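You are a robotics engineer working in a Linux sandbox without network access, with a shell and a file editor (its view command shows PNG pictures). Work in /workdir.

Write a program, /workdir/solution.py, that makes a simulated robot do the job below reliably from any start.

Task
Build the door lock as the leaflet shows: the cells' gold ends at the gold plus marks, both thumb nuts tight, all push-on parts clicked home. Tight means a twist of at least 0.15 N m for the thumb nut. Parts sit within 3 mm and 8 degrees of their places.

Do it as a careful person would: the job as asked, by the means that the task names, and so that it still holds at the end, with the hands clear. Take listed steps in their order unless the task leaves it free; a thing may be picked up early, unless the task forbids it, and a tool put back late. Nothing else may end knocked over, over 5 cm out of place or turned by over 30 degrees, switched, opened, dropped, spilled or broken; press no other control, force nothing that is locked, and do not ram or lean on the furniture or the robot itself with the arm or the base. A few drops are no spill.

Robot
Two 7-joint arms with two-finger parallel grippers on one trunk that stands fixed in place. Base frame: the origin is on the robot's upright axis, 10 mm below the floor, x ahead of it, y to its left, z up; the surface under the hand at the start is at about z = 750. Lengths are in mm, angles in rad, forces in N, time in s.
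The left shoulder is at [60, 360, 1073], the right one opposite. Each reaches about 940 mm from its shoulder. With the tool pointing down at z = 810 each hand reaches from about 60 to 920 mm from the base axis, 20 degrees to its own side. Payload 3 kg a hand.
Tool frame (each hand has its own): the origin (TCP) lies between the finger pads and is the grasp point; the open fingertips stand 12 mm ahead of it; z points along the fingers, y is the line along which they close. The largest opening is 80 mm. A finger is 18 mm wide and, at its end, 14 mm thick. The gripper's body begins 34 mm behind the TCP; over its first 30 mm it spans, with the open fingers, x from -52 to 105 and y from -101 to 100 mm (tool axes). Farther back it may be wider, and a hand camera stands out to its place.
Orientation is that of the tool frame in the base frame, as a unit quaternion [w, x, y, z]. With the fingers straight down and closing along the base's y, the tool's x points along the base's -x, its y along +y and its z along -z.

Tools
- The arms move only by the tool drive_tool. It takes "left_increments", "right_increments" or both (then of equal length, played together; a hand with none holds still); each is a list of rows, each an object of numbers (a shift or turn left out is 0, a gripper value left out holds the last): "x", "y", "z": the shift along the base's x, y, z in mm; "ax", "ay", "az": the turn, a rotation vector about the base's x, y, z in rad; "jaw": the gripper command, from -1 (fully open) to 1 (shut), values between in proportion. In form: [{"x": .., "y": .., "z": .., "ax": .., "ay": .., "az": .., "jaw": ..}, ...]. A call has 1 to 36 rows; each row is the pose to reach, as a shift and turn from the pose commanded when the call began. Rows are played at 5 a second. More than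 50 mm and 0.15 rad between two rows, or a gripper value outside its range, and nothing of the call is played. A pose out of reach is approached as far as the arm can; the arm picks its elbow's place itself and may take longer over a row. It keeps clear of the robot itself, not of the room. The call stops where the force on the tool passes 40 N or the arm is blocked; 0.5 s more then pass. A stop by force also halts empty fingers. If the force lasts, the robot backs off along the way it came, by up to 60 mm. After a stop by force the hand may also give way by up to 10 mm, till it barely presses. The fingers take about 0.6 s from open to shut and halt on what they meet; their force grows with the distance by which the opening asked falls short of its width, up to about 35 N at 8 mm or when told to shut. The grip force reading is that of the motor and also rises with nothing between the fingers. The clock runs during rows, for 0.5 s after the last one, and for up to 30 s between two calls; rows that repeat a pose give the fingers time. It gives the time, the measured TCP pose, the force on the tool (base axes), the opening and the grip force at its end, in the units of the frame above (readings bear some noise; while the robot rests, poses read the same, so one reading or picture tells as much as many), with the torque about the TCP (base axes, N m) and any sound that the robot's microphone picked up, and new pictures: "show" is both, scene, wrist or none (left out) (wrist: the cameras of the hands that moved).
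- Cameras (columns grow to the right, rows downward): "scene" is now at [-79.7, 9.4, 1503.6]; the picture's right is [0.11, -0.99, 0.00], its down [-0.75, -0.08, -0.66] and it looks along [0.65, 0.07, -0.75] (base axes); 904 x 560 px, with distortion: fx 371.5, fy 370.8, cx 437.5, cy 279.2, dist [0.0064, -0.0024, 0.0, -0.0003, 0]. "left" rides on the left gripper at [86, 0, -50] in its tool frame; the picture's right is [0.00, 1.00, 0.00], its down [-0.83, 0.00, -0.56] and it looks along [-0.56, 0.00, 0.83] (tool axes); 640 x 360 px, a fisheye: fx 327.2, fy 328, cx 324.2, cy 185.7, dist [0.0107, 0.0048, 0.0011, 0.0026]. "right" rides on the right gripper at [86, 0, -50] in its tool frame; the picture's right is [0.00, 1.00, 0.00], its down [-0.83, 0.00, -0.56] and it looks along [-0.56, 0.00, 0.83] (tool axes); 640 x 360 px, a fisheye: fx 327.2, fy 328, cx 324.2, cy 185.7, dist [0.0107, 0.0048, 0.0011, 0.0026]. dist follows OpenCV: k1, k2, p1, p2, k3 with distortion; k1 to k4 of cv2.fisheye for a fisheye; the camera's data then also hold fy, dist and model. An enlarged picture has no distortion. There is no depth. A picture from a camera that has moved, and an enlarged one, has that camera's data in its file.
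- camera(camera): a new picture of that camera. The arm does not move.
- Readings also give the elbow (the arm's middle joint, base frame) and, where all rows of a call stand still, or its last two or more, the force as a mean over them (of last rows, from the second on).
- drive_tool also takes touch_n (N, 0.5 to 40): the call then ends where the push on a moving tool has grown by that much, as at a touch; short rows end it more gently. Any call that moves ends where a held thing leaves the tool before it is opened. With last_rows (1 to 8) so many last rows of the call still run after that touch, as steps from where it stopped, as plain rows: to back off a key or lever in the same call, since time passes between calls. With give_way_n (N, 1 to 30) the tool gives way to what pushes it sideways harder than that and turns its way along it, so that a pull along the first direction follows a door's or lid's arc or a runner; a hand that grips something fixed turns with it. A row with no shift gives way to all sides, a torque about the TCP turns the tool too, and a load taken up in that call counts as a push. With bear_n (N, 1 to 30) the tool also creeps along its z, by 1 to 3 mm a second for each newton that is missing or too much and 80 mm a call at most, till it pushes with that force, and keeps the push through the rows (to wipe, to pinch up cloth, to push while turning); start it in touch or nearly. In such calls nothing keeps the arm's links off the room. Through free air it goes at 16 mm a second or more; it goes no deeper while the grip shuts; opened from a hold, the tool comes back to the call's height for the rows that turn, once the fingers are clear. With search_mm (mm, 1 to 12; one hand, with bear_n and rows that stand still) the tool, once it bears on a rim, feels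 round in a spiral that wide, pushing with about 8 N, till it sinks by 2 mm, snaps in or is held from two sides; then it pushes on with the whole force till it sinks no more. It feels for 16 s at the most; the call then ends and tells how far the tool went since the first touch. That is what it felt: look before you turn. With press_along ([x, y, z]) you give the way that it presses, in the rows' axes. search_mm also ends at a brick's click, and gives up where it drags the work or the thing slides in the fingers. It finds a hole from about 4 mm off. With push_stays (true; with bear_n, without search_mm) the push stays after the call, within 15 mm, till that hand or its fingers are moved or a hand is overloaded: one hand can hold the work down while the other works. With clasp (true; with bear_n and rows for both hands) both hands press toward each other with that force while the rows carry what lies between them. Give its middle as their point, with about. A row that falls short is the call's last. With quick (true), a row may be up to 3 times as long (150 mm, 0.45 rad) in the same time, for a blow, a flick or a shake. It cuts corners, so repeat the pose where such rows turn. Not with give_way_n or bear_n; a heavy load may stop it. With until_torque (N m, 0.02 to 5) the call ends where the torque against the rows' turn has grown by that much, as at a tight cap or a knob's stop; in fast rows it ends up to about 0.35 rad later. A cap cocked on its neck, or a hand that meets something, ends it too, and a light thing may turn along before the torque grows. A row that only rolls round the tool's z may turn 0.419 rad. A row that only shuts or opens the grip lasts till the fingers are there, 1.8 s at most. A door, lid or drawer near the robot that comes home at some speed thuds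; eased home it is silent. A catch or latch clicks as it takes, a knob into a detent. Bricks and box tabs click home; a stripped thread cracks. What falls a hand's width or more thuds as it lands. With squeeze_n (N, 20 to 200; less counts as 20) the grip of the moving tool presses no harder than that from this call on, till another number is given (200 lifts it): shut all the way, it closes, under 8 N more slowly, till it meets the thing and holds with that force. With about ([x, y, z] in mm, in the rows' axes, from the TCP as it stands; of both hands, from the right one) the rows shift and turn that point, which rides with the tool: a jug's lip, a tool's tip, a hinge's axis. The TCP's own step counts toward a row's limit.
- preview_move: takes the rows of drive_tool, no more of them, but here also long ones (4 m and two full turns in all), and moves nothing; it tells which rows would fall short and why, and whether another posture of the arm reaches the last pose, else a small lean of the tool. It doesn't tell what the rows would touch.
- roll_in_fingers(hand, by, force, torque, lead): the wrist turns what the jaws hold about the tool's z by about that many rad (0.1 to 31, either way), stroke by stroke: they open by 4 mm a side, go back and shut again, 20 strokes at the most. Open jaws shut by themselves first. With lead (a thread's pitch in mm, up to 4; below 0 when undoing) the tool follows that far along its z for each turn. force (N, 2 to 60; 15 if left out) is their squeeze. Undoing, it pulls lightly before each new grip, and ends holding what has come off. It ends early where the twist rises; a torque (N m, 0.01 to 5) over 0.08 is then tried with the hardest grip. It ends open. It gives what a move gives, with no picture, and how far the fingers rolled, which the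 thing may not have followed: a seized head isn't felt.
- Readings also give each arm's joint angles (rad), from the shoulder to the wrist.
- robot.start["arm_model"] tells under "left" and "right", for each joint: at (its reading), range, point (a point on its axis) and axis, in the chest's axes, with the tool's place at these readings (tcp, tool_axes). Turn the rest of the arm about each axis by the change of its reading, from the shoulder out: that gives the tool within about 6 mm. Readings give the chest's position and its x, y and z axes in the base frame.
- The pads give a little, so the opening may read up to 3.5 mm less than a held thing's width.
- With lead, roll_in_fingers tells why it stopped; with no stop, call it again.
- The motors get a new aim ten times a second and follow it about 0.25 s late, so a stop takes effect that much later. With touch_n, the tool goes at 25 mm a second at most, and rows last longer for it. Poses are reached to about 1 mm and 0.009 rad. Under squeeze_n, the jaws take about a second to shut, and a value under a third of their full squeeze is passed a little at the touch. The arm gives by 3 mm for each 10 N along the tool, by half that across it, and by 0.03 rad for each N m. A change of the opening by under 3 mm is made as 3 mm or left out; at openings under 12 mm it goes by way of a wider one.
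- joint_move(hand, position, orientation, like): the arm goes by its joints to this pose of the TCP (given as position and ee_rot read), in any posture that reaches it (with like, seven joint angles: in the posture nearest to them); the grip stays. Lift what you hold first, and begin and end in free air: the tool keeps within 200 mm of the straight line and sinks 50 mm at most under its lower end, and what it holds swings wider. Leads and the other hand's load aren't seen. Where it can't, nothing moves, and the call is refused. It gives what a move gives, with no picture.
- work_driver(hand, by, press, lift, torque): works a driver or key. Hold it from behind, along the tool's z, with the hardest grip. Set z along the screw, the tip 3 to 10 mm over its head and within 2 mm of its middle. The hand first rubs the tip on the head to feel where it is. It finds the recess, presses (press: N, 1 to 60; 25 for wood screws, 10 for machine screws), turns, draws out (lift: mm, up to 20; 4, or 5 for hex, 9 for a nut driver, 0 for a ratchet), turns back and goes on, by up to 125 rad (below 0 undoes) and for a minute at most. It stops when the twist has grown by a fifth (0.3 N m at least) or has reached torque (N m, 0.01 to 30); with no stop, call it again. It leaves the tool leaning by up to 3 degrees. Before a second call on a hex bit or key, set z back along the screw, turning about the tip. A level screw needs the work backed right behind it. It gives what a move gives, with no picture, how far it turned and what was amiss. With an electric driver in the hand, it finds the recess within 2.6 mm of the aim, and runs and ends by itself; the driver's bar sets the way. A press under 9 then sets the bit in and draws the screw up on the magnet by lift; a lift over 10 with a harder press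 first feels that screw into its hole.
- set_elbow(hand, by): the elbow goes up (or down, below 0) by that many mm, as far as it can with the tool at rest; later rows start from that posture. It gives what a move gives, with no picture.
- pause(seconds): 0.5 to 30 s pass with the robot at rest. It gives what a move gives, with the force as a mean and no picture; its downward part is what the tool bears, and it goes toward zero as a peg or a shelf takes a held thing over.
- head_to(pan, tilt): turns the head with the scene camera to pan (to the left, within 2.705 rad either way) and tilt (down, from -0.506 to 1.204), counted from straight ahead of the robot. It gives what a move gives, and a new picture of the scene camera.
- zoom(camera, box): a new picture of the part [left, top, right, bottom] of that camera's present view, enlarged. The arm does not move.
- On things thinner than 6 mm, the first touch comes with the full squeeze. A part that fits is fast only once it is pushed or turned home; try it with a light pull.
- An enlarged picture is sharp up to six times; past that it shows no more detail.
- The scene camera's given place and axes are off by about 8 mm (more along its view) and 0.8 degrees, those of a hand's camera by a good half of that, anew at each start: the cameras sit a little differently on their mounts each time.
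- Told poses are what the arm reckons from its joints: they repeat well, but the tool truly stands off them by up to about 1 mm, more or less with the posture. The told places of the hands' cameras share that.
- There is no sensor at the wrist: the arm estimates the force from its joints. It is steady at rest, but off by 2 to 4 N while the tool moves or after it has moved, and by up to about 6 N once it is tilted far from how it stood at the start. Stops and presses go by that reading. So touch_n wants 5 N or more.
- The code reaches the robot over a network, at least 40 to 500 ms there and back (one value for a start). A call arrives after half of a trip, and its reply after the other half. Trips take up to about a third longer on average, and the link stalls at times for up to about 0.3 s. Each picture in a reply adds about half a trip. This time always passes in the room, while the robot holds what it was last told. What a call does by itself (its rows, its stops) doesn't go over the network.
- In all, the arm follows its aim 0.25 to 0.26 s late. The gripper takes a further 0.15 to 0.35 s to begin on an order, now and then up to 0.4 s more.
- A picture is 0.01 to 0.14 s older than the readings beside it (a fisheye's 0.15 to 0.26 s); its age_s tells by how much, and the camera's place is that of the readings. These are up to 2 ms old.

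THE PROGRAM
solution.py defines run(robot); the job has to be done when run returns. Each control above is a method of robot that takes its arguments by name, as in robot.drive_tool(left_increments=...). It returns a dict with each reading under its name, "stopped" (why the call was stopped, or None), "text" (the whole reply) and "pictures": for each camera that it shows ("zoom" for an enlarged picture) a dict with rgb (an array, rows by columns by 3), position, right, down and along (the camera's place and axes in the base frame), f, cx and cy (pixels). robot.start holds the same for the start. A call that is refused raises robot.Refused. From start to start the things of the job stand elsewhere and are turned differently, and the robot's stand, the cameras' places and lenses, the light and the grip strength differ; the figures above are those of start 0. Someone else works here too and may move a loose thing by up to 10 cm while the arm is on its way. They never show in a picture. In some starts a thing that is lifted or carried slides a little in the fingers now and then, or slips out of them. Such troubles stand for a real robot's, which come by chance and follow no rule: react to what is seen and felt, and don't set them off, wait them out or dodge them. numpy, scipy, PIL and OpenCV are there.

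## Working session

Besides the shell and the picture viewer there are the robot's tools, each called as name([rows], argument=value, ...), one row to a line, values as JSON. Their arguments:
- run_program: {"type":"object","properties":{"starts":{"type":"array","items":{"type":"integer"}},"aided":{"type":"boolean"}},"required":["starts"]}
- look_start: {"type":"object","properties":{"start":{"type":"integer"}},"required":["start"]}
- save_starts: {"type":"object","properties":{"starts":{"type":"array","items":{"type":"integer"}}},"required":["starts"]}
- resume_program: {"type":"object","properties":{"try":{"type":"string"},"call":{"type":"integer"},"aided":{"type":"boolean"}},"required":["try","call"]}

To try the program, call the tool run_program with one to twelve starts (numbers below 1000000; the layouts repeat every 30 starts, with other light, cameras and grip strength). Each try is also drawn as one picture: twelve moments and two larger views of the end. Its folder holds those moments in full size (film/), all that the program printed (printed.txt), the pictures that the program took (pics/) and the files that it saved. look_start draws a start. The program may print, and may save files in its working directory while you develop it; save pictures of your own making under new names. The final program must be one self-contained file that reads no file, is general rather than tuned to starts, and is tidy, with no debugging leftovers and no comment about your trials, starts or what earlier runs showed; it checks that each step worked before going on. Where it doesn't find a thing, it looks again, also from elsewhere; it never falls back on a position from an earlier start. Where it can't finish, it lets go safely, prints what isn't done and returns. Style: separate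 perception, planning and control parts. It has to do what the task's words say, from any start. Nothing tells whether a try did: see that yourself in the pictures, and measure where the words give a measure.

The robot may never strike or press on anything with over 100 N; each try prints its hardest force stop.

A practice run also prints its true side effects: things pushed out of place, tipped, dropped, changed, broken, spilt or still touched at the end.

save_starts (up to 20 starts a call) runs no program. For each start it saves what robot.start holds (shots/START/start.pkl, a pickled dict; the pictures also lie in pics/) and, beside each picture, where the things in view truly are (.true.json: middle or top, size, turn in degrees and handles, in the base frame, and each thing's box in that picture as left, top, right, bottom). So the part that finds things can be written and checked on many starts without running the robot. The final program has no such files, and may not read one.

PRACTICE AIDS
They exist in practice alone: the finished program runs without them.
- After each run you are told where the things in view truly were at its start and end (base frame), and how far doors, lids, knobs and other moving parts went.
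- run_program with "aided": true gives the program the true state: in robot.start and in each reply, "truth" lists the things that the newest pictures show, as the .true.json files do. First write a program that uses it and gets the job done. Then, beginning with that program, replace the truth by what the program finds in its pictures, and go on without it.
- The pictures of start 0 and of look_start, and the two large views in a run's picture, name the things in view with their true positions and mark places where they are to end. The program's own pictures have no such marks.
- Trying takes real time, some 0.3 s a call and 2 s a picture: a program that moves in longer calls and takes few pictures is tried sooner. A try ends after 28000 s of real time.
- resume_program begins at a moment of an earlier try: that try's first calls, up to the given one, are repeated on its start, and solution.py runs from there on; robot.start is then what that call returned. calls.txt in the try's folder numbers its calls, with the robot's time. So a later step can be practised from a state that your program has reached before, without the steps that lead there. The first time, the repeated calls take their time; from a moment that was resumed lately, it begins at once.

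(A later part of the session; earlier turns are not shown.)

```bash
cd /workdir && cat src/h_reach.py
```

```text
# =====================================================================================
# Planning
# =====================================================================================

class Reach:
    """The tool poses that an arm can take, and paths that keep within them."""
    UPPER_ARM, FOREARM, WRIST_OFFSET, HAND_LENGTH = 326.6, 392.8, 88.0, 207.0
    FOREARM_BEND = 0.211        # between the forearm's axis and the line from the elbow to the wrist
    EASY_DISTANCE = 560.0       # of the hand from the shoulder, seen from above
    TWIST_RANGE = 2.72          # of the last joint, either way from its middle

    def __init__(self, side):
        self.shoulder = np.array([60.0, 360.0 * side, 1073.0])
        self.middle_twist = -0.785 * side

    def coordinates(self, tool):
        """Distance and azimuth from the shoulder, height, twist of the last joint, and lean sideways and inward."""
        x, y, _ = tool[:3, 3] - self.shoulder
        azimuth = np.arctan2(y, x)
        twist = wrap(heading_of(tool) - azimuth - self.middle_twist)
        return np.r_[np.hypot(x, y), azimuth, tool[2, 3], twist, turn(-Z * azimuth) @ lean_of(tool)]

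    def tool_at(self, coordinates):
        distance, azimuth, height, twist = coordinates[:4]
        x, y, _ = self.shoulder + distance * direction(azimuth)
        return tool_pose((x, y, height), azimuth + self.middle_twist + twist, turn(Z * azimuth) @ coordinates[4:])

    def azimuth(self, point):
        return np.arctan2(point[1] - self.shoulder[1], point[0] - self.shoulder[0])

    def twisted(self, point, twist):
        """The upright tool at the point, with the last joint so far from its middle."""
        return tool_pose(point, self.azimuth(point) + self.middle_twist + twist)

    def path(self, start, end, step=40.0):
        """Poses from start to end, swinging round the shoulder."""
        first, last = self.coordinates(start), self.coordinates(end)
        change = last - first
        length = norm([change[0], change[1] * max(first[0], last[0]), change[2]])
        angle = abs(change[1] + change[3]) + norm(change[4:])
        count = int(max(length / step, angle / 0.14) - 0.001) + 1
        return [self.tool_at(first + change * (k + 1) / count) for k in range(count)]

    def distance(self, points):
        return np.linalg.norm((points - self.shoulder)[..., :2], axis=-1)

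    def spans(self, points, spare=0.0):
        """Which of these points on the table the upright hand gets to."""
        return np.abs(self.distance(points) - self.EASY_DISTANCE) < 220 - spare

    def allows(self, tool, spare=0.0):
        axis = tool[:3, 2]
        flange = tool[:3, 3] - self.HAND_LENGTH * axis - self.shoulder
        wrist = flange - self.WRIST_OFFSET * unit(flange - (flange @ axis) * axis)
        stretch = norm(wrist)
        if not 235 + spare < stretch < 717 - spare:
            return False
        fold = np.arccos((self.FOREARM ** 2 + stretch ** 2 - self.UPPER_ARM ** 2) / (2 * self.FOREARM * stretch))
        wrist_bend = np.arccos(wrist @ axis / stretch) - fold - self.FOREARM_BEND
        twist, sideways = np.abs(self.coordinates(tool)[3:5])
        return min(wrist_bend + 0.5, 1.95 - wrist_bend, 0.62 - sideways, self.TWIST_RANGE - twist - 0.8 * sideways) > spare / 100


@lru_cache
def hand_points(opening):
    """Points on the hand's surface, in the tool's frame."""
    points = []
    for z in (FINGERTIP, 8, 3, -3, -10, -18, -26):
        thickness, half_width = 14.2 + 0.27 * (FINGERTIP - z), 8.8 + 0.04 * (FINGERTIP - z)
        ys = opening / 2 + np.linspace(0, thickness, 6)
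        points += grid(np.linspace(-half_width, half_width, 7), np.r_[ys, -ys], z)
    for x0, x1, half_width, zs in ((-32, 32, 101, (-34, -70, -105)), (40, 105, 25, (-36, -80)),
                                   (-52, -40, 30, (-58, -100)), (-55, 55, 55, (-130, -260))):
        for z in zs:
            points += grid(np.linspace(x0, x1, 6), np.linspace(-half_width, half_width, half_width // 6), z)
    return np.array(points)


class Floorplan:
    """The table from above: how far each place is from the nearest thing or edge, and how high things stand near it."""
    PITCH, CORNER, SIZE = 4.0, (100, -800), (400, 230)

    def __init__(self, table_rim, bodies):
        free, heights = hull_mask(self._cells(table_rim), self.SIZE), np.full(self.SIZE, table_rim[0, 2], np.float32)
        for body in bodies:
            covered = hull_mask(self._cells(body.corners), self.SIZE)
            free &= ~covered
            heights[covered] = np.maximum(heights[covered], body.corners[:, 2].max())
        self.room = cv2.distanceTransform(np.pad(np.uint8(free)[1:-1, 1:-1], 1), cv2.DIST_L2, 5) * self.PITCH
        self.heights = cv2.dilate(heights, np.ones((9, 9)))

    def _cells(self, points):
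        return (points[..., :2] - self.CORNER) / self.PITCH

    def _read(self, layer, points):
        cells = np.clip(np.round(self._cells(points)).astype(int), 0, np.subtract(self.SIZE[::-1], 1))
        return layer[cells[..., 1], cells[..., 0]]

    def room_at(self, points):
        return self._read(self.room, points)

    def gap_under(self, points):
        return np.min(points[:, 2] - self._read(self.heights, points))


TAKING_GAPS, LEAVING_GAP = (14, 6), 6       # by how much the fingers are wider than the part
HOVER = 55                                  # the height from which a hand looks at what it is to take
LEANS = (0, 0.25, -0.25, 0.45, -0.44, 0.7, 0.94)


@dataclass(eq=False)
class Grip:
    pose: np.ndarray        # of the tool, in the part's frame
    width: float            # 0 where the shut fingertips only bear on the part
    weakness: float = 0.0
    gap: float = 0.0

    @property
    def opening(self):
        return min(self.width + self.gap, 80)

    def variants(self):
        return [replace(self, weakness=self.weakness + 1.9 * k, gap=gap) for k, gap in enumerate(TAKING_GAPS)]


def grips_of(part, leans=(0.0,)):
    """The usual ways to take an upright part, the hand leaning by these angles about the line along which it closes."""
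    kind, scale, grips = part.kind, part.body.scale, []
    count = 24 if kind.width == kind.length else 4
    for hold, k, lean, rise in product(kind.holds, range(count), leans, kind.rises):
        width = (kind.length if k % 2 else kind.width) * scale
        height = (kind.tips + rise) * scale + 5 * np.cos(lean) + PAD_HALF_WIDTH * abs(np.sin(lean))
        pivot = tool_pose((*np.multiply(hold, scale), height), FULL_TURN * k / count)
        if width:
            grips += Grip(nudged(pivot, np.r_[0, 0, 0, Y * lean]) @ pose(Z * (5 - FINGERTIP)), width, 0.9 * rise).variants()
    return grips


def closing_lines(body):
    """The nearly level directions along which two opposite faces of the body can be pressed."""
    axes = (body.pose @ body.shape.frame)[:3, :3].T
    if not body.shape.boxes:
        level = unit(np.cross(axes[2], Z + 1e-3 * X))
        axes = [axes[2], *(turn(axes[2] * angle) @ level for angle in np.arange(12) * HALF_TURN / 12)]
    return [way * axis for axis in axes for way in (1, -1) if abs(axis[2]) < 0.6]


def pinch(skin, x, z):
    """How pads at x and z close on these points, all in the tool's axes: their middle, width and hold. None if they slip."""
    between = skin[(np.abs(skin[:, 0] - x) < PAD_HALF_WIDTH) & (skin[:, 2] < z + FINGERTIP)] - (x, 0, z)
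    if len(between) < 8:
        return None
    low, high = between[:, 1].min(), between[:, 1].max()
    first, second = (between[np.abs(between[:, 1] - side) < 0.2].mean(axis=0) for side in (low, high))
    across, _, along = (first + second) / 2
    hold = min(PAD_HALF_WIDTH - abs(across), FINGERTIP - along, along + 5)
    if 6 < high - low < 76 and hold > 1.2 and norm((first - second)[::2]) < 2.5:
        return (low + high) / 2, high - low, hold - 0.05 * abs(x + across)


def pinches(body, level):
    """The ways to take a body, however it lies, that keep the hand off the table."""
    grips, points = [], body.skin - body.middle
    for line, lean in product(closing_lines(body), LEANS):
        down = unit(line * line[2] - Z)
        rotation = np.c_[np.cross(line, down), line, down] @ turn(Y * lean)
        skin, hand = points @ rotation, np.min(hand_points(20) @ rotation[2])
        for x in stations(skin[:, 0].min(), skin[:, 0].max(), max(2.0, body.radius / 12)):
            column = skin[np.abs(skin[:, 0] - x) < PAD_HALF_WIDTH]
            for z in column[:, 2].min() - FINGERTIP + np.arange(3, 22, 1.5):
                if (body.middle + rotation @ (x, 0, z))[2] + hand > level + 0.8 and (closed := pinch(column, x, z)):
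                    y, width, hold = closed
                    tool = pose(body.middle + rotation @ (x, y, z), rotation)
                    grips += Grip(inverse(body.pose) @ tool, width, 10 / max(hold, 0.5) + 4 * abs(line[2])).variants()
    return grips


def ways_to_right(body, grip):
    """How the body in this grip can be set on the table with the hand leaning otherwise, as (cost, rotation) pairs."""
    for lean in LEANS:
        tool = pose(rotation=DOWN @ turn(Y * lean))
        resting = body.at(tool @ inverse(grip.pose))
        tilt, tilt_before = tilt_of(resting.pose), tilt_of(body.pose)
        if tilt < max(0.25, tilt_before - 1.35):
            gap = np.min(hand_points(20) @ tool[2, :3]) - resting.bottom
            if gap > 0.3:
                yield 12 * tilt + 2 / (gap + 0.5), resting.pose[:3, :3] @ body.pose[:3, :3].T


def touches(body, way, heading):
    """The ways to bear on the body's top with the shut fingertips, so as to draw it along way."""
    skin = body.skin
    for ahead, lean, twist in product((0, 25, 45), (0, 0.25, 0.45, 0.7), (0, HALF_TURN, 1.2, -1.2, 2.3, -2.3)):
        point = body.middle + ahead * way
        near = np.linalg.norm((skin - point)[:, :2], axis=1)
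        if near.min() < 3:
            tool = tool_pose(point, heading + twist, lean * direction(heading - np.pi / 2)) @ pose(-Z * FINGERTIP)
            drop = apply(tool, hand_points(0))[:, 2].min() - skin[near < 12, 2].max()
            yield Grip(inverse(body.pose) @ shifted(tool, Z * (2 - drop)), 0.0, 4 * lean * abs(np.sin(twist)) - ahead / 50)


@dataclass
class Move:
    """One arm takes a part with one grip to a goal: its seat, or else a place on the table."""
    reach: Reach
    part: Part
    grip: Grip
    goal: np.ndarray
    cost: float
    seat: Seat = None


def cheapest(moves, among=None):
    return min(islice(filter(None, moves), among), key=lambda move: move.cost, default=None)


class Planner:
    def __init__(self, scene, reaches):
        self.scene, self.reaches = scene, reaches
        self.strains = {}

    def clearances(self, tool, opening, bodies):
        points = apply(tool, hand_points(round(opening)))
        near = [body for body in bodies if norm((body.middle - tool[:3, 3])[:2]) < body.radius + 220]
        return np.array([min(points[:, 2].min() - self.scene.level + 1, FAR)] + [body.distance(points) for body in near])

    def strain(self, reach, tool, opening, bodies):
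        """How awkward a pose of the hand is: infinite where the arm falls short or the hand would hit something."""
        key = reach, round(opening), len(bodies), np.round(tool * 100).astype(int).tobytes()
        if key not in self.strains:
            self.strains[key] = np.inf
            if reach.allows(tool, spare=5) and (gaps := self.clearances(tool, opening, bodies)).min() > 0.3:
                distance, _, _, twist, *lean = reach.coordinates(tool)
                self.strains[key] = (np.sum(4 / (gaps + 0.5) - 4 / (gaps.max() + 0.5)) + (twist / 3) ** 4 + 2 * norm(lean) +
                                     ((distance - reach.EASY_DISTANCE) / 300) ** 2 + (not reach.allows(tool, spare=20)))
        return self.strains[key]

    def takes(self, part, grips):
        """The easiest few of the arms and grips with which the part can be taken, as (cost, reach, grip)."""
        here, found = self.scene.around(part), []
        for reach in self.reaches:
            for _, alike in groupby(sorted(grips, key=lambda grip: grip.weakness), lambda grip: round(grip.weakness)):
                costs = [(grip.weakness + self.strain(reach, part.body.pose @ grip.pose, grip.opening, here), reach, grip)
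                         for grip in alike]
                found += sorted((take for take in costs if take[0] < np.inf), key=lambda take: take[0])[:8]
                if sum(take[1] is reach for take in found) >= 24:
                    break
        return found

    def best_move(self, part, takes, goals, seat=None):
        """The easiest move of the part by one of the takes to one of the goals, or None."""
        there, moves = self.scene.bodies(but=part), []
        for (taking, reach, grip), goal in product(takes, goals):
            leaving = self.strain(reach, goal @ grip.pose, min(grip.opening, grip.width + LEAVING_GAP), there)
            if leaving < np.inf:
                roll = reach.coordinates(goal @ grip.pose)[3] - reach.coordinates(part.body.pose @ grip.pose)[3]
                moves.append(Move(reach, part, grip, goal, taking + leaving + 0.1 * abs(roll), seat))
        return cheapest(moves)

    def places(self, part, body, room):
        """Poses for the part's body, tilted as it is, on the bare table. Near ones with that much room come first."""
        floorplan = Floorplan(self.scene.table_rim, self.scene.bodies(but=part))
        footing = np.r_[body.middle[:2], body.bottom]
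        points = np.array(grid(range(280, 760, 20), range(-600, 601, 20), self.scene.level))
        points = points[np.any([reach.spans(points, 40) for reach in self.reaches], axis=0)]
        yaws, footprint = wrap(np.arange(12) * FULL_TURN / 12), body.lattice() - footing
        rooms = np.array([floorplan.room_at(points[:, None] + footprint @ turn(Z * yaw).T).min(axis=1) for yaw in yaws])
        costs = np.linalg.norm(points - footing, axis=1) + body.radius * np.abs(yaws)[:, None]
        costs += 12 * np.maximum(room - rooms, 0)
        ranked = [(k, i) for k, i in zip(*np.unravel_index(costs.argsort(axis=None), costs.shape)) if rooms[k, i] > room / 3]
        return [flat_pose(*points[i], yaws[k]) @ shifted(body.pose, -footing) for k, i in ranked]

    def some_places(self, part, body, count):
        """A selection of the places that thins out toward the worse ones."""
        places = self.places(part, body, 60)
        return [places[i] for i in np.unique(np.linspace(0, 1, count, endpoint=False) ** 2.5 * len(places) // 1).astype(int)[:len(places)]]

    def seating_move(self, part, seat):
        repeat = seat.kind.repeat or FULL_TURN / 24
        place = seat.pose_in(self.scene.lock.body)
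        goals = [place @ flat_pose(0, 0, seat.short, k * repeat) for k in range(round(FULL_TURN / repeat))]
        return self.best_move(part, self.takes(part, grips_of(part)), goals, seat)

    def righting_move(self, part):
        """A move that sets a tilted part on the table upright, or else about a quarter turn nearer to that."""
        def move_for(cost, rotation, grip):
            if takes := self.takes(part, [replace(grip, weakness=cost)]):
                places = self.some_places(part, part.body.turned(rotation), 600)
                return cheapest((self.best_move(part, takes, [place]) for place in places), among=30)

        ways = [(cost + grip.weakness, rotation, grip)
                for grip in pinches(part.body, self.scene.level) for cost, rotation in ways_to_right(part.body, grip)]
        return cheapest((move_for(*way) for way in sorted(ways, key=lambda way: way[0])), among=3)

    def ways_to_take(self, part):
        usual = self.takes(part, grips_of(part, LEANS[:-1])) if part.body.is_upright else []
        return usual if usual or part is self.scene.lock else self.takes(part, pinches(part.body, self.scene.level))

    def table_move(self, part, places):
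        """A move of the part to the first of the places that it can be taken to, or None."""
        if takes := self.ways_to_take(part):
            return cheapest((self.best_move(part, takes, [place]) for place in islice(places, 200)), among=1)

    def supposing(self, part, place, plan):
        """What plan gives for the part if it were at the place."""
        body, part.body = part.body, part.body.at(place)
        outcome, part.body = plan(part), body
        return outcome

    def dragging_move(self, part):
        """A move that draws a part which cannot be gripped to where it can."""
        body, others = part.body, [body for body in self.scene.around(part) if body is not part.body]
        heading = min(self.reaches, key=lambda reach: reach.distance(body.middle)).azimuth(body.middle)
        skin = body.skin[::5]
        for length, angle in product((70, 35, 15), (0, 0.6, -0.6, 1.2, -1.2, 2, -2, HALF_TURN)):
            way = -direction(heading + angle)
            swept = np.vstack([skin + way * part_way for part_way in stations(0, length, 4)])
            if all(other.distance(swept) > min(other.distance(skin) - 0.5, 4) for other in others):
                goal = shifted(body.pose, way * length)
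                move = self.best_move(part, self.takes(part, list(touches(body, way, heading))), [goal])
                if move and self.supposing(part, goal, self.ways_to_take):
                    return move

    def next_move(self, part, seat):
        """The move that takes the part to its seat, or else a step nearer to that."""
        def direct(part):
            return self.seating_move(part, seat) if part.body.is_upright else self.righting_move(part)

        def detour():
            takes = self.ways_to_take(part)
            places = self.some_places(part, part.body, 200 if part.body.is_upright else 30)
            moves = filter(None, (self.best_move(part, takes, [place]) for place in places))
            return next((move for move in moves if self.supposing(part, move.goal, direct)), None)

        return direct(part) or detour() or self.dragging_move(part)

    def lock_move(self):
        """A move of the lock to where both arms can work on it, or failing that one of them; None if it is there."""
        lock = self.scene.lock
        for enough in (all, any):
            def suits(place, spare=20):
                seats = lock.body.at(place).to_world([seat.place[:3] for seat in self.scene.seats])
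                sweep = (seats[:, None] + ring(100 + spare, 20, 16)).reshape(-1, 3)
                return (enough(reach.spans(seats, spare).all() for reach in self.reaches) and
                        all(wall.distance(sweep) >= FAR for wall in self.scene.leaflet))

            if suits(lock.body.pose, spare=0):
                return None
            if move := self.table_move(lock, filter(suits, self.places(lock, lock.body, 45))):
                return move

    def aside(self, reach, part, held, grip):
        """The tool's pose at a place on the table where the part can be put down as it is held, or None."""
        tools = (place @ grip.pose for place in self.some_places(part, held, 600))
        return next((tool for tool in tools if self.strain(reach, shifted(tool, Z * 3), grip.opening, self.scene.bodies()) < np.inf), None)

    def pose_over(self, point):
        """The arm that gets its shut fingertips to the point most easily, and the pose for that."""
        options = [(reach, reach.twisted(point + Z * (FINGERTIP + 1), twist)) for reach in self.reaches for twist in np.arange(-6, 7) / 4]
        return min(options, key=lambda option: self.strain(*option, 0, self.scene.bodies()))

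    def viewpoint(self, reach, point, height, headings=None):
        """The easiest pose from which the hand looks at the point from that height, with its strain."""
        azimuth = reach.azimuth(point)
        headings = azimuth + np.array([0, -0.8, 0.8]) if headings is None else headings
        tools = [tool_pose(point, heading, lean * direction(azimuth - np.pi / 2)) @ pose((0.675 * height - 52, 0, -height))
                 for heading in headings for lean in (0, 0.2, 0.4, 0.6)]
        return min(((self.strain(reach, tool, 80, self.scene.bodies()), tool) for tool in tools), key=lambda pair: pair[0])

    def views_round(self, point, height):
        """An arm, and up to three poses from which its hand looks at the point from different sides."""
        options = {}
        for reach in self.reaches:
            middle = reach.azimuth(point) + reach.middle_twist
            options[reach] = [self.viewpoint(reach, point, height, middle + side + np.array([0, -0.5, 0.5])) for side in (-1.9, 0, 1.9)]
        reach = min(options, key=lambda reach: sum(min(strain, 20) for strain, _ in options[reach]))
        return reach, [tool for strain, tool in options[reach] if strain < np.inf]

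    def route(self, reach, start, end, margin, step, load=()):
        """Poses from above start to above end. Hand and load keep off the leaflet, and by margin above all else."""
        floorplan = Floorplan(self.scene.table_rim, [body for body in self.scene.bodies() if body not in self.scene.leaflet])
        options, outline = [], np.vstack([hand_points(50), *load])
        for limit in (1000, 740, 680, 620, 560, 500):
            drawn_in = [reach.tool_at(np.r_[min(where[0], limit), where[1:]]) for where in map(reach.coordinates, (start, end))]
            track = [tool for a, b in zip([start, *drawn_in], [*drawn_in, end]) for tool in reach.path(a, b, step)]
            lifts = np.array([margin - floorplan.gap_under(apply(tool, outline)) for tool in track])
            slope = 0.8 * step * np.abs(np.subtract.outer(range(len(track)), range(len(track))))
            track = [shifted(tool, Z * lift) for tool, lift in zip(track, np.max(lifts - slope, axis=1, initial=0))]
            faults = sum((not reach.allows(tool)) + 5 * np.sum(FAR - self.clearances(tool, 80, self.scene.leaflet)[1:])
                         for tool in track)
            options.append((faults, track))
            if not faults:
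                break
        return min(options, key=lambda option: option[0])[1]
```

```bash
cd /workdir && cat src/p_job.py; cat dev/trace.py dev/drops.py dev/mk.sh dev/t_hunt.py
```

```text
# =====================================================================================
# Job
# =====================================================================================

@dataclass
class Load:
    """A part in an arm's fingers."""
    arm: Arm
    part: Part
    hold: np.ndarray        # the part's pose in the tool's frame
    width: float

    @property
    def body(self):
        return self.part.body.at(self.arm.pose @ self.hold)

    def tool_for(self, goal):
        return goal @ inverse(self.hold)


class Job:
    ATTEMPTS = 9
    FIRM_PUSH, DRAGGING_PUSH = 33.0, 9.0
    STROKE, TIGHT_TWIST = 4.2, 0.17
    HEAD_AIMS = ((0, 0.8), (0.15, 0.76), (-0.15, 0.84))

    def __init__(self, robot):
        self.rig, self.scene = Rig(robot), Scene()
        self.head = Head(self.rig)
        self.arms = {arm.reach: arm for arm in (Arm(self.rig, "left"), Arm(self.rig, "right"))}
        self.load = None
        self.snapped, self.doubted = set(), set()
        self.surveys = 0

    @property
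    def planner(self):
        return Planner(self.scene, list(self.arms))

    def run(self):
        undone = ["the whole job"]
        if self.persist("finding the case", self.get_ready):
            undone = [seat.kind.name for seat in self.scene.seats]
            for seat in self.scene.seats:
                if not self.persist(f"fitting the {seat.kind.name}", partial(self.install, seat)):
                    break
                undone.pop(0)
        self.persist("clearing the hands", self.withdraw, looking=False)
        print("Not done: " + ", ".join(undone) if undone else "The door lock is built.")

    def persist(self, name, step, looking=True):
        """Tries a step until it works, with free hands and a new look at the table after each setback."""
        for attempt in range(self.ATTEMPTS):
            try:
                if attempt and looking and self.scene.seats:
                    self.survey()
                step()
                return True
            except Setback as setback:
                print(f"Setback in {name}: {setback}")
        return False

    # Looking

    def survey(self):
        self.withdraw()
        view = self.head.look(*self.HEAD_AIMS[self.surveys % len(self.HEAD_AIMS)])
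        self.surveys += 1
        self.scene.take_in(view)
        if not self.scene.lock:
            raise Setback("the case is not in sight")
        return view

    def get_ready(self):
        """Finds the case, learns from it the parts' size and how the cameras sit, and then finds the parts."""
        scene, overview = self.scene, self.survey()
        seen = scene.lock.body
        (first, views), (second, more_views) = (self.calibrate(arm, overview, seen) for arm in self.arms.values())
        if norm(first.position - second.position) > 5 or abs(first.scale - second.scale) > 0.015:
            raise Setback("the hands' cameras disagree about the case")
        case = Body(seen.shape, nudged(first.pose, offset(first.pose, second.pose) / 2), (first.scale + second.scale) / 2)
        self.head.camera.mount_error = fit_head_mount(overview, seen, case)
        scene.level, scene.scale = case.position[2], case.scale
        scene.seats = leaflet_seats(plus_ends(views + more_views, case))
        scene.take_in(View(overview.picture, self.head.camera))
        scene.lock.body = case

    def calibrate(self, arm, overview, seen):
        """Calibrates a hand's camera on its fingers and the case. Returns the case and the views of it."""
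        views = []
        for height in (220, 120):
            strain, tool = self.planner.viewpoint(arm.reach, seen.position, height)
            if strain < np.inf:
                self.travel(arm, tool, 80)
                views.append(arm.look(seen.corners, 5))
        on_case = [lock_on(view, seen, 40) for view in views]
        pads = [apply(arm.pose, list(product((-9, 9), (38 * side, 58 * side), (-6, 12)))) for side in (-1, 1)]
        on_fingers = [lock_on(View(arm.look(pad, 25).picture, arm.camera), arm.fingers, 14) for pad in pads]
        if not views or not all(on_case + on_fingers):
            raise Setback(f"the {arm.name} camera does not make out the case and the fingers")
        arm.camera.mount_error, case = fit_mount(on_fingers, arm.fingers, on_case, seen)
        views = [View(view.picture, arm.camera, view.blockers) for view in views]
        arm.camera.white *= grey_of(views[-1], case) / grey_of(overview, seen)
        return case, views

    def look_at(self, arm, part, margin=10):
        others = [other.body for other in [self.scene.lock] + self.scene.loose if other is not part]
        near = [body for body in others if norm(body.middle - part.body.middle) < body.radius + part.body.radius + 40]
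        return arm.look(part.body.corners, margin).behind(*near)

    def find_part(self, arm, part):
        """Makes sure that the part is about where it was seen, and notes where exactly. Returns the view."""
        view = self.look_at(arm, part, 35)
        seen = spot(view, part.kind, [part.body], 12)
        if seen.support + 0.3 * seen.colour < 0.75:
            raise Setback(f"the {part.kind.name} is not where it was")
        part.body = part.kind.alike(seen.body, part.body.pose)
        if part.kind is SENSOR:
            part.body = foot_first(view, part.body)
        return view

    def landmarks(self, point):
        """The edge points of the lock by which a point of it is found."""
        lock = self.scene.lock.body
        edges = lock.to_world(lock.shape.edges[:, :3])
        return edges[np.linalg.norm((edges - point)[:, :2], axis=1) < 85]

    def find_lock(self, arm, point, *blockers):
        """Notes where exactly the lock is, by its edges round the point."""
        if not self.scene.follow_lock(arm.look(self.landmarks(point)).behind(*blockers), point):
            raise Setback("the case is not where it was")

    def seek(self):
        """Looks for the stray part with a hand's camera, from several sides and in one place after another."""
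        scene, size = self.scene, Hunt.RADIUS + self.scene.stray.body.radius
        for place in scene.hideouts():
            (reach, tools), views = self.planner.views_round(place, 40 + size), []
            for tool in tools:
                self.travel(self.arms[reach], tool, 80)
                views.append(self.arms[reach].look(place + np.vstack([ring(size, -15, 12), ring(size, 25, 12)]), 0))
            if len(views) > 1:
                if len(self.landmarks(place)) > 600:
                    scene.follow_lock(views[-1], place)
                known = [part.body for part in [scene.lock] + scene.loose if part not in scene.doubles()]
                if part := Hunt(views, scene.stray, known, scene.level).near(place):
                    return scene.found(part)
        raise Setback(f"no {scene.stray.kind.name} is in sight")

    # Moving

    def travel(self, arm, tool, opening=None):
        """Takes the empty hand to a pose, by a way above all things, after the other one has made room."""
        for other in self.arms.values():
            if other is not arm:
                self.park(other)
        track = self.planner.route(arm.reach, arm.aim, tool, HOVER, 35)
        arm.glide(track[0], *track, tool, opening=opening, step=46)

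    def park(self, arm):
        if norm(offset(arm.aim, arm.rest)) > 5:
            track = self.planner.route(arm.reach, arm.aim, arm.rest, HOVER + 20, 35)
            arm.glide(track[0], *track, step=46)
            arm.settle()

    def withdraw(self):
        """Puts down what is held and takes both hands away."""
        load, scene = self.load, self.scene
        if load and load.part is not scene.lock:
            scene.stray = load.part
        if load and load.arm.grips:
            self.put_aside()
        elif load:
            load.part.body = load.body.at(shifted(load.body.pose, 20 * unit(load.part.body.middle - load.body.middle)))
        self.load = scene.held = None
        for arm in self.arms.values():
            if arm.grips:
                arm.open(arm.width + LEAVING_GAP)
            self.park(arm)

    def take(self, move):
        """Grips the move's part. Returns False if it lies so differently that the move has to be planned anew."""
        arm, part, grip = self.arms[move.reach], move.part, move.grip
        planned = part.body.pose
        self.travel(arm, shifted(planned @ grip.pose, Z * HOVER), grip.opening + 14)
        above = self.find_part(arm, part)
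        if norm(offset(planned, part.body.pose)[3:]) > 0.25 or not arm.reach.allows(part.body.pose @ grip.pose):
            return False
        tool = part.body.pose @ grip.pose
        arm.glide(shifted(tool, 32 * unit(Z - tool[2, 1] * tool[:3, 1])), opening=grip.opening, step=12)
        arm.glide(tool, step=5, touch_n=10)
        part.body, _ = fit_body([above, self.look_at(arm, part)], part.body, (2, 2, 2, 0.002, 0.002, 0.03))
        if norm(offset(arm.aim, part.body.pose @ grip.pose)[:3]) > 1.0:
            arm.glide(part.body.pose @ grip.pose, step=2, touch_n=10)
        width = arm.shut()
        hold = inverse(arm.pose) @ part.body.pose
        hold[1, 3] -= (hold @ grip.pose)[1, 3]
        if not -4 < width - grip.width < 1.5:
            arm.open(grip.opening)
            raise Setback(f"the fingers did not close on the {part.kind.name} as they should")
        self.load, self.scene.held = Load(arm, part, hold, width), part
        self.see_load()
        return True

    def see_load(self):
        """Notes how the load sits in the fingers: as before, slid down, or else. Returns the support for that."""
        load, before = self.load, self.load.body
        if not load.arm.grips:
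            raise Setback(f"the {load.part.kind.name} slipped out of the fingers")
        view, pads = load.arm.look(before.corners, 15), load.arm.pose @ pose(Z * 7)
        fits = [fit_body([view], before, spreads, pads) for spreads in
                ((0.6, 0.4, 0.2, 0.01, 0.015, 0.02), (0.6, 0.4, 3, 0.01, 0.03, 0.02), (3, 0.4, 3, 0.02, 0.12, 0.05))]
        body, share = fits[np.argmax([share - 0.04 * k for k, (_, share) in enumerate(fits)])]
        load.hold = inverse(load.arm.pose) @ body.pose
        return share

    def carry(self, tool):
        """Carries the load, low over the table, to that pose of the tool or as far above it as need be."""
        arm, body = self.load.arm, self.load.part.body.at(self.load.hold)
        track = self.planner.route(arm.reach, arm.aim, tool, 10 + 0.2 * body.radius, 16, [body.lattice()])
        arm.glide(track[0], *track, step=21)

    def release(self):
        arm, self.load, self.scene.held = self.load.arm, None, None
        arm.open(arm.width + LEAVING_GAP + 1)
        arm.rise(HOVER)

    def set_down(self, tool):
        """Sets the load on the table, with the tool about at that pose."""
        arm, part = self.load.arm, self.load.part
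        self.carry(shifted(tool, Z * 20))
        arm.lower(arm.aim[2, 3] - tool[2, 3] + 3)
        self.see_load()
        body = self.load.body
        part.body = (body.levelled() if tilt_of(body.pose) < 0.4 else body).resting_on(self.scene.level)
        self.release()

    def put_aside(self):
        load = self.load
        tool = self.planner.aside(load.arm.reach, load.part, load.body, Grip(inverse(load.hold), load.width, gap=14))
        if tool is None:
            raise Setback(f"there is no place for the {load.part.kind.name}")
        self.set_down(tool)

    def drag(self, move):
        """Draws the part over the table under the shut fingertips."""
        arm, part = self.arms[move.reach], move.part
        way = move.goal[:3, 3] - part.body.position
        tool = part.body.pose @ move.grip.pose
        self.travel(arm, shifted(tool, Z * HOVER + way / 2), 40)
        before = part.body.middle
        self.find_part(arm, part)
        arm.shut()
        tool = shifted(tool, part.body.middle - before)
        arm.glide(shifted(tool, Z * 15), shifted(tool, Z * 4), step=12)
        arm.lower(12)
        arm.follow([shifted(arm.aim, way * share - Z * self.DRAGGING_PUSH / arm.STIFFNESS) for share in np.linspace(0, 1, 16)])
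        arm.rise(HOVER)
        part.body = part.body.at(shifted(part.body.pose, way))

    def carry_out(self, move):
        if not move.grip.width:
            self.drag(move)
        elif self.take(move):
            self.insert(move) if move.seat else self.set_down(move.goal @ move.grip.pose)

    # Building

    def install(self, seat):
        scene = self.scene
        if seat not in scene.filled and not scene.parts_for(seat):
            scene.stray = Part(seat.kind, Body(seat.kind.shape, seat.pose_in(scene.lock.body), scene.scale))
        if not scene.stray and (move := self.planner.lock_move()):
            self.carry_out(move)
        for count in range(8):
            if scene.stray and not (count and scene.stray.body.is_upright):
                self.seek()
                scene.adopt(seat)
            if seat in scene.filled:
                return self.secure(seat)
            move = cheapest((self.planner.next_move(part, seat) for part in scene.parts_for(seat)), among=1)
            if move is None:
                break
            self.carry_out(move)
        raise Setback(f"no way was found to bring the {seat.kind.name} to its seat")

    def sighting_pose(self, tool, point):
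        """A pose near this one from which the load does not hide the lock round the point."""
        def in_sight(trial):
            return np.sum(self.load.arm.sees(self.landmarks(point), trial, [self.load.body.at(trial @ self.load.hold)]))

        trials = [tool @ pose(Y * shift) for shift in (0, 30, -30, 60, -60, 90, -90)]
        return max([tool, *filter(self.load.arm.reach.allows, trials)], key=lambda trial: min(in_sight(trial), 900))

    def insert(self, move):
        """Sets the load into its seat, pressing it in where it resists."""
        arm, seat, load, scene = self.load.arm, move.seat, self.load, self.scene
        turned = flat_pose(0, 0, 0, offset(seat.pose_in(scene.lock.body), move.goal)[5])
        entry, snaps = seat.entry * scene.scale, self.rig.snaps
        for _ in range(3):
            self.carry(self.sighting_pose(shifted(load.tool_for(move.goal), Z * (entry + 12)), move.goal[:3, 3]))
            if self.see_load() < 0.6 or tilt_of(load.hold @ move.grip.pose) > 0.15 or abs(arm.width - load.width) > 1.5:
                raise Setback(f"the {seat.kind.name} slid in the fingers")
            self.find_lock(arm, move.goal[:3, 3], load.body)
            home = load.tool_for(seat.pose_in(scene.lock.body) @ turned)
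            above = shifted(home, Z * (arm.aim[2, 3] - home[2, 3]))
            arm.glide(above, above, shifted(home, Z * (entry + 3)), step=10)
            if self.sink(arm, seat, home, snaps):
                break
            arm.rise(entry + 5, step=8)
        else:
            raise Setback(f"the {seat.kind.name} does not go into its seat")
< truncated lines 312-327 >
...THREAD: 7 * self.scene.scale}[seat.fit]
        for force in (9, 16):
            if height() > enough:
                arm.press(force)
                arm.lower(height() + 3)
        return height() <= enough

    def secure(self, seat):
        """Fastens and checks a seated part. One that fails twice is to be taken out and fitted anew."""
        try:
            if seat.fit == THREAD:
                self.tighten(seat)
            elif seat.fit != LOOSE and seat not in self.snapped:
                self.push_home(seat)
            self.inspect(seat)
        except Setback:
            if seat in self.doubted and seat not in self.snapped:
                self.scene.empty(seat)
            self.doubted ^= {seat}
            raise

    def visit(self, seat, opening):
        """Brings a hand above the seat, if none is there, and finds the lock. Returns the arm."""
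        top = self.scene.seated(seat).to_world(Z * seat.kind.shape.corners[:, 2].max())
        arm = min(self.arms.values(), key=lambda arm: norm(arm.aim[:3, 3] - top))
        if norm(arm.aim[:3, 3] - top) > 2 * HOVER:
            reach, tool = self.planner.pose_over(top)
            arm = self.arms[reach]
            self.travel(arm, shifted(tool, Z * HOVER), opening)
        self.find_lock(arm, top)
        return arm

    def push_home(self, seat):
        """Pushes a seated part down with the shut fingers, and feels whether it is level with its seat."""
        arm, snaps = self.visit(seat, 40), self.rig.snaps
        top = self.scene.seated(seat).to_world(Z * seat.kind.shape.corners[:, 2].max())
        home = tool_pose(top + Z * FINGERTIP, heading_of(arm.aim))
        arm.shut()
        arm.glide(shifted(home, Z * (seat.entry + 3)), step=12)
        arm.lower(seat.entry + 6)
        arm.press(self.FIRM_PUSH)
        height = arm.pose[2, 3] - home[2, 3]
        arm.rise(15, step=10)
        arm.glide(shifted(home, Z * 45), opening=40, step=15)
        if self.rig.snaps > snaps:
            self.snapped.add(seat)
        elif seat.fit == SNAP:
            raise Setback(f"the {seat.kind.name} did not click")
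        elif height > 1.8:
            raise Setback(f"the {seat.kind.name} stands {height:.1f} mm too high")

    def inspect(self, seat):
        arm = self.visit(seat, 40)
        expected = self.scene.seated(seat)
        view = arm.look(expected.corners, 15).behind(*self.scene.neighbours(seat))
        body, share = fit_body([view], expected, (0.5, 0.5, 0.3, 0.01, 0.01, 0.02))
        if share < 0.55 or colour_match(view, seat.kind, body) < 0.4 or norm(body.position - expected.position) > 2.5:
            raise Setback(f"the {seat.kind.name} does not show in its seat")

    def tighten(self, seat):
        """Runs the nut down, stroke by stroke, till it is seen to sink no more; then has the wrist prove the twist."""
        arm, scale = self.visit(seat, 40), self.scene.scale
        home, levels = self.scene.seated(seat), []
        nut = home.at(shifted(home.pose, Z * 3))
        opening, grip = NUT.width * scale + 12, Z * (NUT.tips * scale + FINGERTIP)
        arm.roll(-self.STROKE / 2 - arm.reach.coordinates(arm.aim)[3])
        arm.glide(arm.reach.twisted(nut.position + grip, -self.STROKE / 2), opening=opening, step=10)
        while True:
            before = arm.look(nut.corners, 25)
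            arm.roll(self.STROKE)
            nut, share = fit_body([before, arm.look(nut.corners, 25)], nut, (1.5, 1.5, 1 if levels else 3, 0.005, 0.005, 0.001))
            if share < 0.55:
                raise Setback("the thumb nut does not show on its stud")
            levels.append(nut.position[2] - home.position[2])
            arm.glide(arm.reach.twisted(nut.position + grip, self.STROKE / 2))
            stalled = len(levels) > 2 and levels[-3] - levels[-1] < 0.3 and levels[-1] < 1.8
            if (tight := stalled and arm.twist(self.TIGHT_TWIST)) or len(levels) > 20:
                break
            if stalled:
                arm.glide(arm.reach.twisted(nut.position + grip, self.STROKE / 2), opening=opening)
            arm.shut()
            arm.roll(-self.STROKE, -PITCH * self.STROKE / FULL_TURN * (levels[-1] > 0.8))
            arm.open(opening)
        arm.rise(HOVER)
        if not tight:
            raise Setback("the thumb nut is not tight")


def run(robot):
    Job(robot).run()


# ---- dev tracing (not part of the final program) ----
import pickle, sys, time, os, traceback
np.set_printoptions(precision=2, suppress=True, linewidth=200)
_T = dict(n=0, job=None, t0=time.time(), k=0); _log = open('trace.txt', 'w', buffering=1); os.makedirs('fits', exist_ok=True); os.makedirs('state', exist_ok=True)
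_print = print
def log(*a): _print(f"#{_T['n']} {_T['job'].rig.reading['clock']:.0f}s", *a, file=_log)
def print(*a):
    log(*a)
    if not str(a[0]).startswith('  '): _print(f"#{_T['n']}", str(a[0]).replace('Setback in fitting the', '')[:60]) if not str(a[0]).startswith('Setback') else None
_KN = {k.name: k for k in list(globals().values()) if isinstance(k, Kind)}
def _name(shape): return next((k.name for k in _KN.values() if k.shape is shape), 'lock' if isinstance(shape, Group) else '?')
class _Robot:
    def __init__(s, r): s.r, s.start, s.Refused = r, r.start, r.Refused
    def __getattr__(s, name):
        def f(**a):
            out = getattr(s.r, name)(**a); _T['n'] += 1
            ex = [l for l in out['text'].split('\n') if l.startswith(('heard', 'stopped')) and 'changed by as much' not in l]
            if ex: log('   !', name, ' | '.join(ex)[:250])
            if any('left the tool' in l for l in ex): L = _T['job'].load; log('   DROP', L and L.part.kind.name, out[(L.arm.name if L else 'left') + '_position'])
            if 'truth' in out: _T['truth'] = out['truth']
            return out
        return f
_fit = fit_body
def _keep(tag, views, body, out, spreads, frame):
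    j = _T['job']; f = f"fits/{_T['n']:04d}_{tag}.pkl"
    V = [(dict(v.picture, rgb=cv2.imencode('.jpg', v.rgb, [1, 93])[1]), v.camera.mount_error, v.camera.white.copy(), [(_name(b.shape), b.pose, b.scale, b.shape.boxes[2][0][1] * 2 if _name(b.shape) == '?' else 0) for b in v.blockers]) for v in views]
    pickle.dump(dict(views=V, name=_name(body.shape), start=body.pose, end=out.pose, scale=body.scale, spreads=spreads, frame=frame, filled={j.scene.seats.index(s): y for s, y in j.scene.filled.items()}), open(f, 'wb'))
def fit_body(views, body, spreads, frame=None):
    out, share = _fit(views, body, spreads, frame); fr = sys._getframe(1)
    if fr.f_code.co_name in ('<genexpr>', '<listcomp>'): fr = fr.f_back
    if fr.f_code.co_qualname.startswith(('Job.', 'Scene.')):
        F = pose(body.position, body.pose[:3, :3]) if frame is None else frame; d = offset(F, out.pose @ inverse(body.pose) @ F)
        log('    ', fr.f_code.co_name, _name(body.shape), d[:3].round(1), (d[3:] * 1e3).round().astype(int), 'sup', round(share, 2)); _keep(fr.f_code.co_name, views, body, out, spreads, frame)
    return out, share
_spot = spot
def spot(view, kind, guesses, radius, *a, **k):
    p = _spot(view, kind, guesses, radius, *a, **k)
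    if sys._getframe(1).f_code.co_qualname.startswith('Job.'):
        d = offset(guesses[0].pose, p.body.pose); log('     spot', kind.name, d[:3].round(1), round(d[5] * 1e3), 'sup', round(p.support, 2), 'col', round(p.colour, 2)); _keep('spot', [view], guesses[0], p.body, None, None)
    return p
def _wrap(cls, name, before=None, after=None):
    f = getattr(cls, name)
    def g(self, *a, **k):
        s = before(self, *a) if before else None
        r = f(self, *a, **k)
        if after: after(self, s, r, *a)
        return r
    setattr(cls, name, g)
def _state(j, seat):
    s = j.scene; log('==', j.scene.seats.index(seat), seat.kind.name, f"real {time.time() - _T['t0']:.0f}")
    pickle.dump(dict(seat=s.seats.index(seat), level=s.level, scale=s.scale, lock=s.lock.body.pose, filled={s.seats.index(k): y for k, y in s.filled.items()}, snapped=[s.seats.index(k) for k in j.snapped],
        parts=[(p.kind.name, p.body.pose) for p in [s.lock] + s.loose], boxes=[(b.shape.boxes, b.pose) for b in s.leaflet + s.clutter], rim=s.table_rim, n=_T['n'],
        head=(j.head.camera.mount_error, j.head.camera.white), reading={k: v for k, v in j.rig.reading.items() if k != 'pictures'},
        arms={a.name: (a.camera.mount_error, a.camera.white, a.aim, a.mount, dict(a.lens, rgb=a.lens['rgb'].shape)) for a in j.arms.values()}), open(f"state/{_T['n']}.pkl", 'wb'))
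_wrap(Job, 'install', _state)
_wrap(Job, 'carry_out', lambda j, m: log('  move', m.part.kind.name, j.arms[m.reach].name, m.part.body.position.round(), '->', 'seat' if m.seat else m.goal[:3, 3].round(), 'lean', round(norm(lean_of(m.part.body.pose @ m.grip.pose)), 2), 'cost', round(m.cost, 1), 'weak', round(m.grip.weakness, 1), 'w', round(m.grip.width), 'tilt', round(tilt_of(m.part.body.pose), 2), round(tilt_of(m.goal), 2)))
_wrap(Job, 'take', None, lambda j, s, r, m: log('     took', r, 'width', round(j.arms[m.reach].width - m.grip.width, 1), j.arms[m.reach].read('grasp_force')))
_wrap(Job, 'sink', lambda j, arm, seat, home, *a: _T.update(home=home), lambda j, s, r, arm, seat, home, *a: log('     sunk', seat.kind.name, r, (arm.pose - home)[:3, 3].round(1)))
_wrap(Job, 'survey', None, lambda j, s, r: log('  survey', len(j.scene.loose), 'of', len(j.scene.seats) - len(j.scene.filled), 'lock', round(j.scene.lock.merit, 2), [(p.kind.name, round(float(p.merit), 2)) for p in j.scene.loose if p.merit < 1.3]))
_wrap(Job, 'get_ready', None, lambda j, s, r: log('  ready', len(j.scene.loose), round(j.scene.level, 1), round(j.scene.scale, 3), [s.place[3] > 0 for s in j.scene.seats if s.kind is CELL], [(p.kind.name, round(float(p.merit), 2)) for p in j.scene.loose if p.merit < 1.3]))
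_wrap(Arm, 'twist', None, lambda a, s, r, t: log('     twist', r, a.rig.reading['stopped'], a.rig.reading.get('fingers rolled'), a.rig.reading.get('strokes'), a.read('joint angles')))
_wrap(Arm, 'settle', lambda a: a.read('joint angles'), lambda a, s, r: log('     settle', a.name, s, a.read('joint angles') if (s != a.read('joint angles')).any() else ''))
def _pack(v): return (dict(v.picture, rgb=cv2.imencode('.jpg', v.rgb, [1, 95])[1]), v.camera.mount_error, v.camera.white.copy(), [(_name(b.shape), b.pose, b.scale, b.shape.boxes[2][0][1] * 2 if _name(b.shape) == '?' else 0) for b in v.blockers])
def _hunted(h, t, r, point):
    j = _T['job']; log('  hunt', h.kind.name, point[:2].round(), f'{time.process_time() - t:.0f}s', r and f'at {(r.body.middle - Z * h.level).round()} tilt {tilt_of(r.body.pose):.2f} sup {r.support:.2f} col {r.colour:.2f}')
    pickle.dump(dict(views=[_pack(v) for v in h.views], name=h.kind.name, start=h.last.pose, end=(r.body if r else h.last).pose, found=bool(r), scale=h.last.scale, point=point, level=h.level, known=[(_name(b.shape), b.pose) for b in h.known],
        filled={j.scene.seats.index(s): y for s, y in j.scene.filled.items()}), open(f"fits/{_T['n']:04d}_hunt.pkl", 'wb'))
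_wrap(Hunt, 'near', lambda *a: time.process_time(), _hunted)
_wrap(Job, 'sighting_pose', None, lambda j, s, r, tool, p: norm(offset(tool, r)) > 1 and log('     sighting', offset(tool, r)[1].round()))
def _home(): return next((f.f_locals['home'] for f in (sys._getframe(3),) if 'home' in f.f_locals), None)
def _touch(tag):
    def after(a, s, r, *args):
        h = _home(); log('      ', tag, round(float(args[0]), 1), r, (a.pose - (s if h is None else h))[:3, 3].round(1), a.read('ft_force'))
    return after
_wrap(Arm, 'lower', lambda a, d: a.aim, _touch('lower')); _wrap(Arm, 'press', lambda a, d: a.aim, _touch('press'))
def _restore(robot):
    D = pickle.load(open(open('/workdir/dev/resume.txt').read().strip(), 'rb'))
    robot.start = dict(D['reading'], pictures={n: dict(v[4], rgb=np.zeros(v[4]['rgb'], np.uint8)) for n, v in D['arms'].items()})
    j = _T['job'] = Job(robot); s = j.scene; _T['n'] = D['n']
    for a in j.arms.values(): a.camera.mount_error, a.camera.white, a.aim, a.mount = D['arms'][a.name][:4]
    j.head.camera.mount_error, j.head.camera.white = D['head']
    s.level, s.scale, s.table_rim, s.seats = D['level'], D['scale'], D['rim'], leaflet_seats([1, -1, 1, -1])
    P = [Part(_KN[n], Body(_KN[n].shape, p, s.scale)) for n, p in D['parts']]; s.lock, s.loose = P[0], P[1:]
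    B = [Body(Shape().box(*np.c_[b[0][0], b[0][1]].ravel(), show=''), p) for b, p in D['boxes']]; s.leaflet, s.clutter = B[:1], B[1:]
    s.filled = {s.seats[k]: y for k, y in D['filled'].items()}; s._remodel()
    j.snapped = {s.seats[k] for k in D['snapped']}; j.get_ready = lambda: None; inst = j.install
    j.install = lambda seat: None if s.seats.index(seat) < D['seat'] else inst(seat)
    return j
def run(robot):
    robot = _Robot(robot)
    j = _T['job'] = _restore(robot) if robot.start.get('clock', 1) > 0 else Job(robot)
    if 'HOOK' in globals(): HOOK(j)
    if 'STOP' in globals():
        inst = j.install; j.install = lambda seat: inst(seat) if j.scene.seats.index(seat) < STOP else None
    try: j.run()
    except Exception: log(traceback.format_exc()); _print(traceback.format_exc()[-400:])
    log('end real', round(time.time() - _T['t0']))


def HOOK(j):
    """dev only: lets some parts go on their way, to practise the recovery"""
    start = int(os.getcwd().split('start')[-1].split('_')[0]); rng = np.random.default_rng(start); done = set(); ins = j.insert
    def insert(move):
        k = j.scene.seats.index(move.seat); arm = j.load.arm
        if k % 6 != start % 6 or k in done: return ins(move)
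        done.add(k); lock = j.scene.lock.body; big = move.part.body.radius > 50
        p = lock.to_world((rng.uniform(-115, 115), rng.uniform(-65, 65), 0)); tool = j.load.tool_for(move.goal)
        tool = shifted(tool, (p - j.load.body.at(tool @ j.load.hold).middle) * (1, 1, 0) + Z * 10); lean = nudged(tool, np.r_[0, 0, 0, 0, rng.choice([0, 0.9]) * (not big), 0])
        j.carry(lean if arm.reach.allows(lean, 10) else tool); log('   LET GO', move.part.kind.name, j.load.body.middle.round()); arm.open(arm.width + 8); arm.shut()
        raise Setback('dev drop')
    j.insert = insert
#!/bin/bash
# mk.sh [devfile...] : solution.py = src + dev files
cd /workdir; cat src/*.py > solution.py; for f in "$@"; do cat dev/$f.py >> solution.py; done
exec(open('/workdir/dev/lib.py').read())
def load_hunt(f):
    V,a,b,D=load_fit(f); K=[Body(lock_shape(D['filled']) if n=='lock' else KN[n].shape,P,D['scale']) for n,P in D['known']]
    K=[k for k in K if norm(k.middle-D['point'])<k.radius+a.radius+100]
    return Hunt(V,Part(KN[D['name']],a),K,D['level']),D
if __name__=='__main__' and len(sys.argv)>1:
  for f in sys.argv[1:]:
    H,D=load_hunt(glob.glob(f'/workdir/runs/{f[:3]}_start{f[4:].split("/")[0]}/fits/*{f.split("/")[-1]}_hunt.pkl')[0]); t=time.process_time(); r=H.near(D['point'])
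    print(f,H.kind.name,(r.body.middle-Z*H.level).round(),f'tilt {tilt_of(r.body.pose):.2f} q {r.support:.2f} col {r.colour:.2f} {time.process_time()-t:.0f}s',flush=True)
```

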